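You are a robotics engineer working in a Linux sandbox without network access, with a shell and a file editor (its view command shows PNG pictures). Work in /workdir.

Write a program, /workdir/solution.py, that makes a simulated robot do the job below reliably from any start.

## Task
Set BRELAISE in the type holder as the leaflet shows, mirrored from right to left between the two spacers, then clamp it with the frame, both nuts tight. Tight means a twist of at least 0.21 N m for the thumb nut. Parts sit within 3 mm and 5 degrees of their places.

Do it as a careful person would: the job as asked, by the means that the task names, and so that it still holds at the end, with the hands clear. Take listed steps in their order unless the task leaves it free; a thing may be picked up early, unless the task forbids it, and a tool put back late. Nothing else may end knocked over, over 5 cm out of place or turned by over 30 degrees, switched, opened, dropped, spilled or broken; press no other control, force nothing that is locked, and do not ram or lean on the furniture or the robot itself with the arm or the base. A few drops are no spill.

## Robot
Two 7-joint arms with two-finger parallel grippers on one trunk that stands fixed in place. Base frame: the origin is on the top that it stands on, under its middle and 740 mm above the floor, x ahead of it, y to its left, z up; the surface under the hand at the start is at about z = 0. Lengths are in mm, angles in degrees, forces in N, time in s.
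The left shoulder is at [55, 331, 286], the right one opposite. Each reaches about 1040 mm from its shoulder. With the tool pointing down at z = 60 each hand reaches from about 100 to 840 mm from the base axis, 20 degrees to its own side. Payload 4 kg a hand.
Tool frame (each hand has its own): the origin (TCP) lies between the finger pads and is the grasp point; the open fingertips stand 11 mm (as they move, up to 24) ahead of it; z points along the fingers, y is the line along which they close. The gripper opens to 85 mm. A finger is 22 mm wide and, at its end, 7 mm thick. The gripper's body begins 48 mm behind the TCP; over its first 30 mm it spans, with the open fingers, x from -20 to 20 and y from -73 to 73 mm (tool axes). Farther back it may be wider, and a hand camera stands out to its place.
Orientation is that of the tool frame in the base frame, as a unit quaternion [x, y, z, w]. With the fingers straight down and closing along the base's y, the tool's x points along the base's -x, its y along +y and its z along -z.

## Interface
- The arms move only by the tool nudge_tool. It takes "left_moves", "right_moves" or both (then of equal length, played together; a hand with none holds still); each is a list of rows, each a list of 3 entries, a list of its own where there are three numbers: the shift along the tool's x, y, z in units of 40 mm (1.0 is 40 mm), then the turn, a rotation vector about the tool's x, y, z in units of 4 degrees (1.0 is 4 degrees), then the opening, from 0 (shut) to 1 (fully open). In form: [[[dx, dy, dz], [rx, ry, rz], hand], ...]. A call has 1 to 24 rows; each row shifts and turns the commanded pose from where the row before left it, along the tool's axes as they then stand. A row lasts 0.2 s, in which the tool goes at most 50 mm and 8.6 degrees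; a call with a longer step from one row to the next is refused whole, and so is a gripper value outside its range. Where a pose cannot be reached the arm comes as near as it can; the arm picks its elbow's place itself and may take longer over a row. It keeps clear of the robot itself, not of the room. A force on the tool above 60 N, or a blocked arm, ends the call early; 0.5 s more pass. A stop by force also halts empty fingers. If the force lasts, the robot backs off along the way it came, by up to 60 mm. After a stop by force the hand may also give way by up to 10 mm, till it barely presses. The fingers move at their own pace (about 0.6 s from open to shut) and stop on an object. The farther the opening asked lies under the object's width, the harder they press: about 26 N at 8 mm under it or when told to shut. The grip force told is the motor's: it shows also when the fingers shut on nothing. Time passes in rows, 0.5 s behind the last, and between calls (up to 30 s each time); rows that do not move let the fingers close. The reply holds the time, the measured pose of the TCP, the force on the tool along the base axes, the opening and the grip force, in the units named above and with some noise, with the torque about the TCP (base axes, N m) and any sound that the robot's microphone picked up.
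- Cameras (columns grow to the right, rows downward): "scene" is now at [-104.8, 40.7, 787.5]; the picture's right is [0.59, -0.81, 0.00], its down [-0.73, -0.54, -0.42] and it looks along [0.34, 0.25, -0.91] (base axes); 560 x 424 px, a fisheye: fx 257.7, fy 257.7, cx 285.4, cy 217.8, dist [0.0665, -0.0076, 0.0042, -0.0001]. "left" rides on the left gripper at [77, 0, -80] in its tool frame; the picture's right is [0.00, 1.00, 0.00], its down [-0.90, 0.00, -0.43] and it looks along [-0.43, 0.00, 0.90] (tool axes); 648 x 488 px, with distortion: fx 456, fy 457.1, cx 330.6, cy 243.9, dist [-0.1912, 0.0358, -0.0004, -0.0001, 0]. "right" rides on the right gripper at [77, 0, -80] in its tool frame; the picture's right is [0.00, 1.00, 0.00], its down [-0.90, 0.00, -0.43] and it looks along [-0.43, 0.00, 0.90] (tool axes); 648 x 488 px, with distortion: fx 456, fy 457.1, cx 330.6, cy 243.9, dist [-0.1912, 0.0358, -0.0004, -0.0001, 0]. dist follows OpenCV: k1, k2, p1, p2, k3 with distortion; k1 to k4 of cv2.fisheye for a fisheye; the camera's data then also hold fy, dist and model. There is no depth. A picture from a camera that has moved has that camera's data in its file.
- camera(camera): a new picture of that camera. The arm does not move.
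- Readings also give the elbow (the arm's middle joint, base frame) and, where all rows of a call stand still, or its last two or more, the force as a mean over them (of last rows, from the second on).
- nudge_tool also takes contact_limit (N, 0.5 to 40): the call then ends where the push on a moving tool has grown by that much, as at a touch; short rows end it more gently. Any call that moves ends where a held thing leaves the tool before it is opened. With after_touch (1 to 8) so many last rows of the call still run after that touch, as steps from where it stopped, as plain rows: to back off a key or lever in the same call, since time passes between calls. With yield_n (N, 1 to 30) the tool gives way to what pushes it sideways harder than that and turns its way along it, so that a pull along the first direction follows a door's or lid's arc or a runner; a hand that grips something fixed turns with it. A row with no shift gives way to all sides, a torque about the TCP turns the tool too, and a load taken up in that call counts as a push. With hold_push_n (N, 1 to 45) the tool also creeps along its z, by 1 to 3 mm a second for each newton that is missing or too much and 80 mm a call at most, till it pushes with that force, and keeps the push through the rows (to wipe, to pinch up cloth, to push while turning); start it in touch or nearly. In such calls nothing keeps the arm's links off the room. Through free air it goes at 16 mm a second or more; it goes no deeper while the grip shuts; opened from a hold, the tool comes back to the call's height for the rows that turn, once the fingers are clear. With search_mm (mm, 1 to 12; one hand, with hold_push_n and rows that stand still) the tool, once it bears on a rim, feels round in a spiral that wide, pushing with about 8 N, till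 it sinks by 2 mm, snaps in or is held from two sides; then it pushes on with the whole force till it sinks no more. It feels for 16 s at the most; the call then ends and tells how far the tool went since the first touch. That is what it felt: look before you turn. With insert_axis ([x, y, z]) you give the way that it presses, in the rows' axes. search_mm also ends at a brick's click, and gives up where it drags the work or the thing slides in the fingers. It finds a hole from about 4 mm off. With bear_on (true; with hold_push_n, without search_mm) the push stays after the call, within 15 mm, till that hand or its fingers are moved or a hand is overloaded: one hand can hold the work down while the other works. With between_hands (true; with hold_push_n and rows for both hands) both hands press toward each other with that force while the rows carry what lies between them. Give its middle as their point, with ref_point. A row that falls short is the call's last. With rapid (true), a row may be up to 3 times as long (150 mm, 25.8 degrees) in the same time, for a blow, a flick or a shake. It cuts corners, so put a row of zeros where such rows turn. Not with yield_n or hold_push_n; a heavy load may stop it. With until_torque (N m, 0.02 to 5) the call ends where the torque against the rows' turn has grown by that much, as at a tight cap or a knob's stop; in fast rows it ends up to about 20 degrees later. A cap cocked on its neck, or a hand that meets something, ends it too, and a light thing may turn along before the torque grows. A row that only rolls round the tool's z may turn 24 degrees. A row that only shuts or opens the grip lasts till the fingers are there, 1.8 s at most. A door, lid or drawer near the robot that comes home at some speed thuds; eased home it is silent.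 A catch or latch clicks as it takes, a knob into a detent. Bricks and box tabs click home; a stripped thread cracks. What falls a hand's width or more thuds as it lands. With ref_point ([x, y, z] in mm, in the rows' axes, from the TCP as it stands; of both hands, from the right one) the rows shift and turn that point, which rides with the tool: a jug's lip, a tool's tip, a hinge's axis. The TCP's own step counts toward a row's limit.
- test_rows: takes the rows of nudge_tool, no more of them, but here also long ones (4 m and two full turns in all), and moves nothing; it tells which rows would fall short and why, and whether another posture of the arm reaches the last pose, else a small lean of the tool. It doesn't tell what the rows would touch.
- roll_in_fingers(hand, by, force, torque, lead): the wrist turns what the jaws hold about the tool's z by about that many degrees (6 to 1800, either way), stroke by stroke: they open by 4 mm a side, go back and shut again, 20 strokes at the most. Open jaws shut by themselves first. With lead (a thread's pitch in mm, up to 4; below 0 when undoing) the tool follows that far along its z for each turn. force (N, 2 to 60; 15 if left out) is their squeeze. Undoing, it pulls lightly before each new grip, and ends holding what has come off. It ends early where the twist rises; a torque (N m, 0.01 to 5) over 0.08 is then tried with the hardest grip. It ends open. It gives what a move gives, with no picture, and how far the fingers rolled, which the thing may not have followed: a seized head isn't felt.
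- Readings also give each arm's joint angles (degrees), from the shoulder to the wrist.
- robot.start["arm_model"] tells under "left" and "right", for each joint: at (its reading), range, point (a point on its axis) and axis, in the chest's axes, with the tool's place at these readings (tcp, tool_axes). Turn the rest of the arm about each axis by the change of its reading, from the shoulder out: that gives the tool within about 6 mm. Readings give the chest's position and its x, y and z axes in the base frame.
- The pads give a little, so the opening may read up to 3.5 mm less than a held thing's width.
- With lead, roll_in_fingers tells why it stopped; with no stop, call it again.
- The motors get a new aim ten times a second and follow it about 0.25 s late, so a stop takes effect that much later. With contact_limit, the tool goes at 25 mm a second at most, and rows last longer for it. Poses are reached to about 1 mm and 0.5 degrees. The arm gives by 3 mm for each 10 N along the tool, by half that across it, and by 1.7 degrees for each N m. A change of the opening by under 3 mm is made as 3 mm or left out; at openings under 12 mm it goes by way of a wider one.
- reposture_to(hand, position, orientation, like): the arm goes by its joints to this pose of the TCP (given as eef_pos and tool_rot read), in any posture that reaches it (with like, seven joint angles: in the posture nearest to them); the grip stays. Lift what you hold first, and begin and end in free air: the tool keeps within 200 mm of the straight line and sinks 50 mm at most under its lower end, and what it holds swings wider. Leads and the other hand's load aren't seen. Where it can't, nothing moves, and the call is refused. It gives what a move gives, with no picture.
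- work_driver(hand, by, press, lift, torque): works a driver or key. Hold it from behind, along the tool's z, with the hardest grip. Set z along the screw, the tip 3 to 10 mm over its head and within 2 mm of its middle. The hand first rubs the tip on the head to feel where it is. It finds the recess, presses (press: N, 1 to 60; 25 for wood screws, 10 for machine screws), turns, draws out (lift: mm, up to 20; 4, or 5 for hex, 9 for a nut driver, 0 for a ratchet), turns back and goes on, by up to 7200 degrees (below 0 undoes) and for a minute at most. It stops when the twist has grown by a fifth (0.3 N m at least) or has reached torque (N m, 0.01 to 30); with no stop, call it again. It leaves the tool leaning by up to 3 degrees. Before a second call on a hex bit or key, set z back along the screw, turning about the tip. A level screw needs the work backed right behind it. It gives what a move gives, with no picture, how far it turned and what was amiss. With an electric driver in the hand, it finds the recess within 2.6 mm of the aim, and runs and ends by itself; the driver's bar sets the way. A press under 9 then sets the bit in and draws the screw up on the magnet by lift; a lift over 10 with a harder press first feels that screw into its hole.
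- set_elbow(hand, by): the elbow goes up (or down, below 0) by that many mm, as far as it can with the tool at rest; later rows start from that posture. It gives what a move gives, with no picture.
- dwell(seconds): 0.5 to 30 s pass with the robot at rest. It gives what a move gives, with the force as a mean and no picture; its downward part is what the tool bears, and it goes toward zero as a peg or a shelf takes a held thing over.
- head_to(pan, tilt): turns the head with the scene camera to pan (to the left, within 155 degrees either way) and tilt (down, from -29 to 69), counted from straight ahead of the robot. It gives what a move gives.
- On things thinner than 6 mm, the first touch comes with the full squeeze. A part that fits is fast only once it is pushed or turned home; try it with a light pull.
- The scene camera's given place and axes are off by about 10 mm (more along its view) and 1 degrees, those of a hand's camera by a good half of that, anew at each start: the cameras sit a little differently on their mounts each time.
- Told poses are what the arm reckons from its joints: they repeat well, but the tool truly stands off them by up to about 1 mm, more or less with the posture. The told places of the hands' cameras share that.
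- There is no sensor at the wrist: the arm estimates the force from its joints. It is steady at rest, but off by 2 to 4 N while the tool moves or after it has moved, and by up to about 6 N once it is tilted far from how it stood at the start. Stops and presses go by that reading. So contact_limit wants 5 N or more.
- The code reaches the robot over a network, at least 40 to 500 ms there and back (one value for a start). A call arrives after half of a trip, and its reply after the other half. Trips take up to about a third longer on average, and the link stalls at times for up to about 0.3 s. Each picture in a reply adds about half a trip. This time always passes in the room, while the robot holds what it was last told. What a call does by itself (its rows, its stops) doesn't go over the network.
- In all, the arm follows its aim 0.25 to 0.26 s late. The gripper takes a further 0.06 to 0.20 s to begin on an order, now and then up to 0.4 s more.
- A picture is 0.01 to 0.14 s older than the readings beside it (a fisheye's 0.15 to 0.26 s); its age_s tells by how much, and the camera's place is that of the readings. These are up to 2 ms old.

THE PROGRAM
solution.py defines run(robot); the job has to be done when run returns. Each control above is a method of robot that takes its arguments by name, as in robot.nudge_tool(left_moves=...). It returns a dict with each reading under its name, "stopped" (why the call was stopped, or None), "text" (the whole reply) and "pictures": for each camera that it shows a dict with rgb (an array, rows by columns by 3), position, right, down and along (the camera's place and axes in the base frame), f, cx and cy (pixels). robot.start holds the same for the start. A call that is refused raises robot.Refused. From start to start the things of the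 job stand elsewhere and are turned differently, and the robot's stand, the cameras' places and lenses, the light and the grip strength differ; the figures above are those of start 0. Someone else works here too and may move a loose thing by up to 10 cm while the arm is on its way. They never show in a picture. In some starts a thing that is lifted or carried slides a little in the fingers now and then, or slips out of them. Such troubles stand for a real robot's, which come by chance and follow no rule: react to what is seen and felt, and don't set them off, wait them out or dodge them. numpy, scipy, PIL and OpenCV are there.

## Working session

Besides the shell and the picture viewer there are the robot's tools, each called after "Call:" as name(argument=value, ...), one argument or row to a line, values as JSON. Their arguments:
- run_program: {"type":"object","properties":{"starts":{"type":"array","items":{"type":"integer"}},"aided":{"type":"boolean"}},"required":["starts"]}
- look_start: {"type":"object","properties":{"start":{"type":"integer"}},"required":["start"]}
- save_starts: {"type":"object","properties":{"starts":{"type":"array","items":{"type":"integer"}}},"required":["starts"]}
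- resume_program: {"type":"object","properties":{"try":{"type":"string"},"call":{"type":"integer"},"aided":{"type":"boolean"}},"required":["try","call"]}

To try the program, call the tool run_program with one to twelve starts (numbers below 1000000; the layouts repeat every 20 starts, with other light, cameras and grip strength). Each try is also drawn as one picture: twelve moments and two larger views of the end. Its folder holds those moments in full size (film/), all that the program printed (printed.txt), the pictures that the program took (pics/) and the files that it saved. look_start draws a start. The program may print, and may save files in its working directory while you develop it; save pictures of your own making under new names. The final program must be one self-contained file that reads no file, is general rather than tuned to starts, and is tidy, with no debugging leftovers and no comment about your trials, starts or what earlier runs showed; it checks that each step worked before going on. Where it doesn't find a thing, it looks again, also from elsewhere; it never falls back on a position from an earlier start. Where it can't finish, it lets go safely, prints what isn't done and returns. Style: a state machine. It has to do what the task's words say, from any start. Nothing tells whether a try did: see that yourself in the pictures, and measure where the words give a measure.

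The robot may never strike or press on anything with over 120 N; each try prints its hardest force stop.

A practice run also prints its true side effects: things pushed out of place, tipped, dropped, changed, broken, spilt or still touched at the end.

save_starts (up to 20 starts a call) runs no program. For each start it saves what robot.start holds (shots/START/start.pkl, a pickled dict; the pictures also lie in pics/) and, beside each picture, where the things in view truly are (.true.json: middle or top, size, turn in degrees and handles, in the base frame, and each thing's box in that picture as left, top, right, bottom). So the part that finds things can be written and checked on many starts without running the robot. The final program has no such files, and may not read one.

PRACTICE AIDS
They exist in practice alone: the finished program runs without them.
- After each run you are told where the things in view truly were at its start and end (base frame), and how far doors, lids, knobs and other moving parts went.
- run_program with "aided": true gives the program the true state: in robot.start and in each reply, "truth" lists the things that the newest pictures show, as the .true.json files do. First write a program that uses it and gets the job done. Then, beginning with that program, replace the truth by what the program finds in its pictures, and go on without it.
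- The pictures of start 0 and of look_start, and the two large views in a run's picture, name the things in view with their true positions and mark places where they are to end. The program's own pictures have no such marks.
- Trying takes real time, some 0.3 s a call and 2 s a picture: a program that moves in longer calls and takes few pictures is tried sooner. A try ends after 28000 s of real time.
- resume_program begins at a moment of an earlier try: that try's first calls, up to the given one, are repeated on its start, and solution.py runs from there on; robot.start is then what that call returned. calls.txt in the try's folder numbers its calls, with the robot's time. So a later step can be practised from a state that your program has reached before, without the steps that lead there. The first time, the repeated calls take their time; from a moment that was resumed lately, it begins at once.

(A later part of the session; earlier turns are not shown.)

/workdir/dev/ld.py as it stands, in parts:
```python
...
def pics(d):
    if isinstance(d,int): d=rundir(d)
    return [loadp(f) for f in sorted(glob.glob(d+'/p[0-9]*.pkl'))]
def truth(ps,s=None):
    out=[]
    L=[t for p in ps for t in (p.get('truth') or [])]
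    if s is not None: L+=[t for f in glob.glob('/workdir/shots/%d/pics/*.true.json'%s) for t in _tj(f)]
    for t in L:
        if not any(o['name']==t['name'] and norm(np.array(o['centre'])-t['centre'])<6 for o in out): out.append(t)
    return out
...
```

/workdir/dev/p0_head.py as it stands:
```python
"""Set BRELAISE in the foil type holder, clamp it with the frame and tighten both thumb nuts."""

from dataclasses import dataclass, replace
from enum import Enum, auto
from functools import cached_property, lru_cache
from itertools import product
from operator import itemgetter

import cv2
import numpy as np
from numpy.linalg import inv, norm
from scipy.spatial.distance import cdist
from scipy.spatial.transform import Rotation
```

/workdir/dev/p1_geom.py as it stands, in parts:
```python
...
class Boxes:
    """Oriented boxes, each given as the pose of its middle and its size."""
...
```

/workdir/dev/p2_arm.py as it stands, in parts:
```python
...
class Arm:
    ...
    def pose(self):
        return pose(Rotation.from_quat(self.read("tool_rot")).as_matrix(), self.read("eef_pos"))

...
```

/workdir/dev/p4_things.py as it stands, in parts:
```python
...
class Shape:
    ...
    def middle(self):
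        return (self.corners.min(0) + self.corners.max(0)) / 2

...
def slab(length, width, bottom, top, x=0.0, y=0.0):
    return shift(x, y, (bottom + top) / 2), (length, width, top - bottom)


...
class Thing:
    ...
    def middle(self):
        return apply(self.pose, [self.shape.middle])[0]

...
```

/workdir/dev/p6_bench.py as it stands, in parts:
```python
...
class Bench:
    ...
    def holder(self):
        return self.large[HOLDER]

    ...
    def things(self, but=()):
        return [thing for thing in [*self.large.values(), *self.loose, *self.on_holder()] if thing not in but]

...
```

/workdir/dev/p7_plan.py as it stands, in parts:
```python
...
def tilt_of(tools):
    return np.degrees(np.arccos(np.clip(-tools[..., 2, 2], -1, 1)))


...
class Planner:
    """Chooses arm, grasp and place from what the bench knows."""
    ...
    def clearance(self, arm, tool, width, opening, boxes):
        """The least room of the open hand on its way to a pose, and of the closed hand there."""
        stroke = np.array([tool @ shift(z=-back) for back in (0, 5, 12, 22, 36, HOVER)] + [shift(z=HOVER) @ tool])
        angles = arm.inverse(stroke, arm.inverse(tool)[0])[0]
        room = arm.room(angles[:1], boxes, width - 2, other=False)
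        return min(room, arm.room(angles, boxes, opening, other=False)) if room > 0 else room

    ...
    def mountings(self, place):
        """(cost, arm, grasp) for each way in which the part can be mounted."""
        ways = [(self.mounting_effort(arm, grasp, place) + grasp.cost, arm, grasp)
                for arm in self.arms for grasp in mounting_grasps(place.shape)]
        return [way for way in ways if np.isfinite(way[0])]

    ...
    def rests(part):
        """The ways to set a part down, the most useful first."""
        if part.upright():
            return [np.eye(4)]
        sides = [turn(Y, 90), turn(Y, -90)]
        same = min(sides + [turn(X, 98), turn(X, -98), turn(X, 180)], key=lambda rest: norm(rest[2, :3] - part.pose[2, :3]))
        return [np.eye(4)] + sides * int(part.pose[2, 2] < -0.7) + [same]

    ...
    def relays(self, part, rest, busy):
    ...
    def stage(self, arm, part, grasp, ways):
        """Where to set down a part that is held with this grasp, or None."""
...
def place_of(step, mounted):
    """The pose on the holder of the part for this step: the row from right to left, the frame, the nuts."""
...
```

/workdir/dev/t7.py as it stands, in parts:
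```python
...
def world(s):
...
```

View /workdir/start0/pics/000_scene.png

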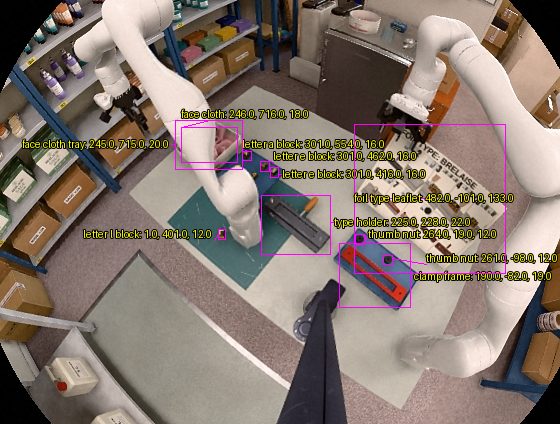

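```bash
cd /workdir/dev; (S='range(0,10)' python - < t4.py > /tmp/a.txt 2>&1 &  S='range(10,20)' python - < t4.py > /tmp/b.txt 2>&1; wait); cat /tmp/a.txt /tmp/b.txt
```

```text
0 2.5s block[0 0 0]-55/0TIP17 MISSING []
1 2.6s cloth tray? clamp[2 5 0]0/1 space[-2  0 -2]0/0 MISSING ['thumb nut', 'foil type leaflet']
2 2.2s cloth tray? clamp[0 3 0]0/12 MISSING []
3 2.6s cloth[-8  6  0]-4/12 MISSING []
4 2.4s cloth tray? space[ 0  1 -2]1/0 block[1 0 0]-65/0TIP12.5 MISSING []
5 2.1s cloth tray? clamp[ 2 11  0]0/1 MISSING []
6 2.2s cloth tray? clamp[0 8 0]0/1 MISSING []
7 2.1s cloth tray? clamp[ 3 11  0]0/1 MISSING ['letter a block']
8 2.4s cloth[-11   6   0]-2/12 MISSING []
9 2.5s cloth tray? clamp[1 4 0]0/1 MISSING []
10 2.6s cloth tray? MISSING []
11 2.5s cloth[ 4 16  0]0/12 clamp[-6 -3  0]-2/12 MISSING []
12 2.5s cloth[-1 29  0]-8/12 MISSING []
13 2.5s cloth[-9 10  0]-4/12 MISSING []
14 2.4s cloth tray? MISSING []
15 1.6s cloth[-15   4   0]0/12 clamp[ 1 12  0]0/1 MISSING []
16 1.8s cloth tray? clamp[ 3 12  0]0/1 MISSING []
17 2.2s cloth tray? clamp[1 3 0]0/1 MISSING []
18 2.2s cloth tray? MISSING []
19 2.1s cloth[-9  9  0]4/12 MISSING []
```

```bash
cd /workdir/dev; python - <<'E'
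from ld import *
for s in range(20):
    ps=pics(s); T=truth(ps,s)
    line='%2d'%s
    for t in T:
        n=t['name']
        k={'type holder':'H','face cloth tray':'CT','brass type tray':'TT','type clamp tray':'KT','foil type leaflet':'LF','clamp frame':'F','thumb nut':'N','blank spacer':'_'}.get(n)
        if k in ('H','CT','TT','KT','LF'): line+=' %s(%d,%d,%d)'%(k,*t['centre'][:2],t['yaw'])
    line+='\n     '
    for t in T:
        n=t['name']
        k={'clamp frame':'F','thumb nut':'N','blank spacer':'_'}.get(n) or (n[7].upper() if 'letter' in n else None)
        if k: line+=' %s(%d,%d%s)'%(k,*t['centre'][:2],'' if k=='N' else ',%d'%t['yaw'])
    print(line)
E
```

```text
 0 H(225,228,-94) CT(245,715,-90) TT(240,485,-90) LF(482,-101,-97) KT(218,-84,-94)
      B(232,535,32) E(301,462,-90) L(1,401,125) A(301,554,-90) I(181,600,-93) S(131,546,164) E(301,416,-90) _(186,456,-99) F(190,-82,-94) N(264,19) N(261,-98) T(179,508,-90) P(240,462,-90) R(109,397,-158) _(179,416,-90)
 1 H(264,-186,-85) KT(270,-467,-90) TT(290,85,-90) LF(510,-461,-88) LF(505,-465,-87)
      B(181,16,-177) R(306,11,-117) E(351,62,-90) L(306,107,22) A(357,126,89) I(290,154,-90) S(216,164,150) E(351,16,-90) _(229,62,-90) F(242,-467,-90) N(313,-397) N(313,-477) _(229,16,-90) P(290,62,-90) T(229,108,-90)
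 2 H(229,-182,-88) KT(220,-467,-90) LF(469,-520,-94) TT(240,85,-90)
      B(185,-29,92) R(228,11,-79) E(301,62,-90) L(240,108,-90) A(301,154,-90) I(280,104,-27) S(194,159,83) E(301,16,-90) _(179,62,-90) _(179,16,-90) F(192,-467,-90) N(265,-388) N(263,-477) P(240,62,-90) T(179,108,-90)
 3 H(234,25,-90) CT(245,515,-90) TT(228,290,-89) KT(220,-267,-90) LF(483,-325,-81)
      B(288,314,-89) R(229,221,-89) E(267,174,81) L(227,313,-89) A(287,360,-89) I(226,359,-89) S(165,357,-89) E(290,222,-89) _(167,265,-89) _(168,219,-89) F(192,-267,-90) N(263,-197) N(263,-277) P(228,267,-89) T(166,311,-89)
 4 H(221,-134,-96) KT(220,-417,-90) TT(240,135,-90) LF(456,-514,-88)
      B(301,158,-90) R(240,66,-90) E(301,112,-90) L(117,245,-36) A(293,204,-135) I(240,204,-90) S(179,204,-90) E(301,66,-90) _(192,114,25) _(179,66,-90) F(192,-417,-90) N(263,-347) N(263,-427) P(240,112,-90) T(179,158,-90)
 5 H(267,-186,-93) KT(270,-467,-90) TT(282,87,-88) LF(508,-528,-100)
      B(343,111,-88) R(284,18,-88) E(344,65,-88) L(282,121,-166) A(341,157,-88) S(219,154,-88) E(345,19,-88) _(222,62,-88) _(223,16,-88) F(242,-467,-90) N(313,-397) N(313,-477) I(280,156,-88) P(283,64,-88) T(221,108,-88)
 6 H(248,-190,-90) KT(220,-467,-90) TT(240,85,-90) LF(507,-427,-98)
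      B(301,108,-90) R(283,52,88) E(128,-17,104) L(212,195,95) A(301,154,-90) I(130,107,-92) S(179,154,-90) E(255,9,-14) _(179,62,-90) F(192,-467,-90) N(263,-397) N(263,-477) P(240,62,-90) T(179,108,-90) _(179,16,-90)
 7 H(273,-137,-94) KT(270,-417,-90) TT(277,148,-89) LF(522,-480,-95)
      B(337,173,-89) R(278,79,-89) E(338,127,-89) L(276,171,-89) A(336,219,-89) I(275,217,-89) S(359,24,-93) E(339,81,-89) _(216,124,-89) _(217,78,-89) F(242,-417,-90) N(299,-345) N(313,-427) P(277,125,-89) T(215,170,-89)
 8 H(169,-84,92) CT(245,415,-90) TT(240,185,-90) KT(220,-367,-90) LF(461,-421,-80)
      B(150,73,94) R(279,202,-1) E(237,208,78) L(247,255,-45) A(180,249,-24) I(131,254,166) S(177,298,92) E(275,113,94) _(179,162,-90) _(179,116,-90) F(192,-367,-90) N(263,-297) N(263,-377) P(240,162,-90) T(179,208,-90)
 9 H(270,-137,-87) KT(270,-417,-90) TT(279,141,-88) LF(469,-390,-90)
      B(333,158,159) R(281,72,-88) E(275,205,86) L(278,164,-88) A(338,212,-88) I(309,25,94) S(216,208,-88) E(342,74,-88) _(219,116,-88) _(220,70,-88) F(242,-417,-90) N(318,-302) N(313,-427) P(280,118,-88) T(217,162,-88)
10 H(271,-160,-91) KT(220,-467,-90) TT(240,85,-90) LF(497,-446,-81)
      B(301,108,-90) R(240,16,-90) E(301,62,-90) L(232,161,20) A(301,154,-90) I(138,195,111) S(229,108,35) E(301,16,-90) _(165,68,43) _(179,16,-90) F(192,-467,-90) N(264,-381) N(263,-477) P(240,62,-90) T(179,108,-90)
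11 H(237,25,-94) CT(245,515,-90) TT(225,287,-84) KT(220,-267,-90) LF(471,-312,-97)
      B(283,317,-84) R(233,219,-84) E(288,271,-84) L(222,310,-84) A(263,367,-166) I(217,356,-84) S(156,349,-84) E(293,226,-84) _(167,258,-84) _(172,212,-84) F(192,-267,-90) N(256,-160) N(263,-277) P(227,264,-84) T(162,303,-84)
12 H(223,126,98) CT(245,615,-90) TT(237,387,-94) KT(220,-167,-90) LF(507,-195,-104)
      B(300,406,-94) R(233,318,-94) E(297,361,-94) L(239,410,-94) A(302,452,-94) I(241,456,-94) E(294,315,-94) _(175,368,-94) _(172,322,-94) F(192,-167,-90) N(263,-97) N(263,-177) T(178,414,-94) P(236,364,-94) S(163,458,-26)
13 H(235,12,-91) CT(245,515,-90) TT(233,291,-90) KT(220,-267,-90) LF(501,-286,-93)
      B(294,314,-90) R(232,222,-90) E(294,268,-90) L(210,368,10) A(294,360,-90) I(252,351,149) S(172,360,-90) E(284,227,89) _(172,268,-90) _(171,222,-90) F(192,-267,-90) N(263,-197) N(263,-277) P(233,268,-90) T(172,314,-90)
14 H(231,-168,-85) KT(220,-467,-90) LF(418,-527,-88) TT(237,97,-87)
      B(297,122,-87) R(240,28,-87) E(299,76,-87) L(236,120,-87) A(294,168,-87) S(173,163,-87) E(301,30,-87) _(177,71,-87) _(188,34,-135) F(192,-467,-90) N(263,-397) N(263,-477) P(238,74,-87) T(175,117,-87) I(225,149,-69)
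15 H(281,-36,-91) CT(295,465,-90) TT(290,235,-90) KT(270,-317,-90) LF(543,-296,-90)
      B(351,258,-90) R(290,166,-90) E(351,212,-90) L(346,297,-69) A(182,329,-170) I(290,304,-90) S(229,304,-90) E(351,166,-90) _(229,212,-90) _(229,166,-90) F(242,-317,-90) N(302,-212) N(313,-327) P(290,212,-90) T(229,258,-90)
16 H(279,-184,-89) KT(270,-467,-90) TT(290,85,-78) LF(515,-481,-95)
      B(315,105,120) R(304,18,-78) E(354,75,-78) L(182,187,145) A(183,-16,164) S(216,140,-78) E(364,30,-78) _(235,50,-78) _(250,-9,121) F(242,-467,-90) N(319,-403) N(313,-477) I(276,152,-78) P(295,63,-78) T(226,95,-78)
17 H(261,-152,5) KT(271,-403,-85) TT(290,135,-90) LF(497,-504,-91)
      B(351,158,-90) R(290,66,-90) E(181,152,-7) L(271,168,157) A(351,204,-90) I(290,204,-90) S(229,204,-90) E(351,66,-90) _(229,112,-90) _(229,66,-90) F(243,-406,-85) N(308,-330) N(314,-410) P(290,112,-90) T(229,158,-90)
18 H(228,-127,-95) KT(220,-417,-90) TT(242,153,-90) LF(534,-398,-90)
      B(303,175,-90) R(213,90,34) E(303,129,-90) L(242,176,-90) A(303,221,-90) I(222,228,179) S(259,234,-104) E(303,83,-90) _(181,130,-90) _(166,97,85) F(192,-417,-90) N(253,-305) N(263,-427) P(242,130,-90) T(181,176,-90)
19 H(219,23,-92) CT(245,515,-90) TT(240,285,-90) KT(220,-267,-90) LF(487,-287,-108)
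      B(301,308,-90) R(240,216,-90) E(280,258,-160) L(240,308,-90) A(301,354,-90) I(224,345,125) S(179,354,-90) E(301,216,-90) _(179,262,-90) _(179,216,-90) F(192,-267,-90) N(270,-162) N(263,-277) P(240,262,-90) T(179,308,-90)
```

```bash
cd /workdir/dev; cat > /tmp/dbg7.py <<'E'
from t7 import *
for s,step,idx in ((4,4,0),(9,11,0),(10,6,0),(16,4,0)):
    b,A=world(s); pl=Planner(b,list(A.values()))
    for k in range(step):
        pc=place_of(k,b.mounted); b.loose.remove([t for t in b.loose if t.shape is pc.shape][0]); b.mounted.append(pc)
    pc=place_of(step,b.mounted); place=Thing(pc.shape,b.holder.pose@pc.pose); part=[t for t in b.loose if t.shape is pc.shape][idx]
    print(s,part.shape.name,part.middle(),[(t.shape.name,t.middle().round(),t.doubt) for t in b.large.values()])
    boxes=b.boxes(but=[part])
    for rest in pl.rests(part):
        R=pl.relays(part,rest,A['left']); print(' options',len(R))
        C=[(pl.clearance(arm,part.pose@g.tool,g.width,g.width+4,boxes),c,arm.name,tilt_of(part.pose@g.tool),k,g) for k,(c,arm,g) in enumerate(R[:2500])]
        C.sort(key=lambda c:-c[0])
        for c in C[:3]: print('  ',np.round(c[:2],1),c[2:5])
        if C:
            g=C[0][5]; arm=A[C[0][2]]; tool=part.pose@g.tool
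            for t in b.things([part]):
                r=pl.clearance(arm,tool,g.width,g.width+4,Boxes(t.boxes(t.doubt)))
                if r<3: print('     ',t.shape.name,round(r,1),end='')
            print(' | none',pl.clearance(arm,tool,g.width,g.width+4,Boxes([slab(1,1,-9,-8)])), 'stage',pl.stage(arm,part,g,pl.mountings(place)) is not None)
E
python - < /tmp/dbg7.py
```

```text
4 L [117.   245.     8.57] [('leaflet', array([ 467., -514.,  113.]), 12), ('holder', array([ 221., -134.,   22.]), 0), ('cloth tray', array([222., 365.,  25.]), 35.0), ('type tray', array([240., 135.,   6.]), 1), ('clamp tray', array([ 220., -417.,    8.]), 1)]
 options 0
 options 706
   [ -7.2 108. ] ('right', np.float64(33.96336405672444), 682)
   [ -7.2 110.4] ('right', np.float64(33.96336405672444), 686)
   [-9.  84.6] ('right', np.float64(24.969182629920656), 520)
      leaflet -19.7      holder -19.7      cloth tray -7.2      type tray -19.7      clamp tray -19.7      A -19.7      I -19.7      S -19.7      E -19.7      spacer -19.7      frame -19.7      nut -19.7      nut -19.7      P -19.7      T -19.7      spacer -19.7      B -19.7      R -19.7      E -19.7 | none -19.654644433276573 stage True
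9 nut [ 318.  -302.    11.5] [('leaflet', array([ 480., -390.,  113.]), 12), ('holder', array([ 270., -137.,   22.]), 0), ('cloth tray', array([267., 384.,  25.]), 35.0), ('type tray', array([279., 141.,   6.]), 1), ('clamp tray', array([ 270., -417.,    8.]), 1)]
 options 486
   [-0.  59.2] ('right', np.float64(10.000000000000012), 406)
   [-0.  51.6] ('right', np.float64(10.000000000000012), 340)
   [-0. 21.] ('left', np.float64(10.000000000000012), 123)
      clamp tray -0.0 | none 10.708144733670363 stage True
10 I [138.  195.   11.5] [('leaflet', array([ 508., -444.,  113.]), 12), ('holder', array([ 271., -160.,   22.]), 0), ('cloth tray', array([253., 314.,  25.]), 35.0), ('type tray', array([240.,  85.,   6.]), 1), ('clamp tray', array([ 220., -467.,    8.]), 1)]
 options 1244
   [-17.7  69.9] ('left', np.float64(27.00000000000001), 727)
   [-17.7  92.7] ('right', np.float64(27.00000000000001), 1138)
   [-17.7  92.7] ('right', np.float64(27.00000000000001), 1139)
      cloth tray -17.7      type tray -3.4 | none 5.861703467976942 stage True
16 L [182.  187.   11.5] [('leaflet', array([ 526., -482.,  113.]), 12), ('holder', array([ 279., -184.,   22.]), 0), ('cloth tray', array([286., 290.,  25.]), 35.0), ('type tray', array([290.,  85.,   6.]), 1), ('clamp tray', array([ 270., -467.,    8.]), 1)]
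 options 740
   [-26.1 100.6] ('left', np.float64(44.999999999999986), 685)
   [-26.1 115.6] ('right', np.float64(44.999999999999986), 728)
   [-26.1  71.5] ('left', np.float64(26.999999999999996), 379)
      leaflet -10.4      holder -10.4      cloth tray -26.1      type tray -10.4      clamp tray -10.4      A -10.4      S -10.4      E -10.4      spacer -10.4      frame -10.4      nut -10.4      nut -10.4      I -10.4      P -10.4      T -10.4      spacer -10.4      B -10.4      R -10.4      E -10.4 | none -10.400857155894244 stage True
```

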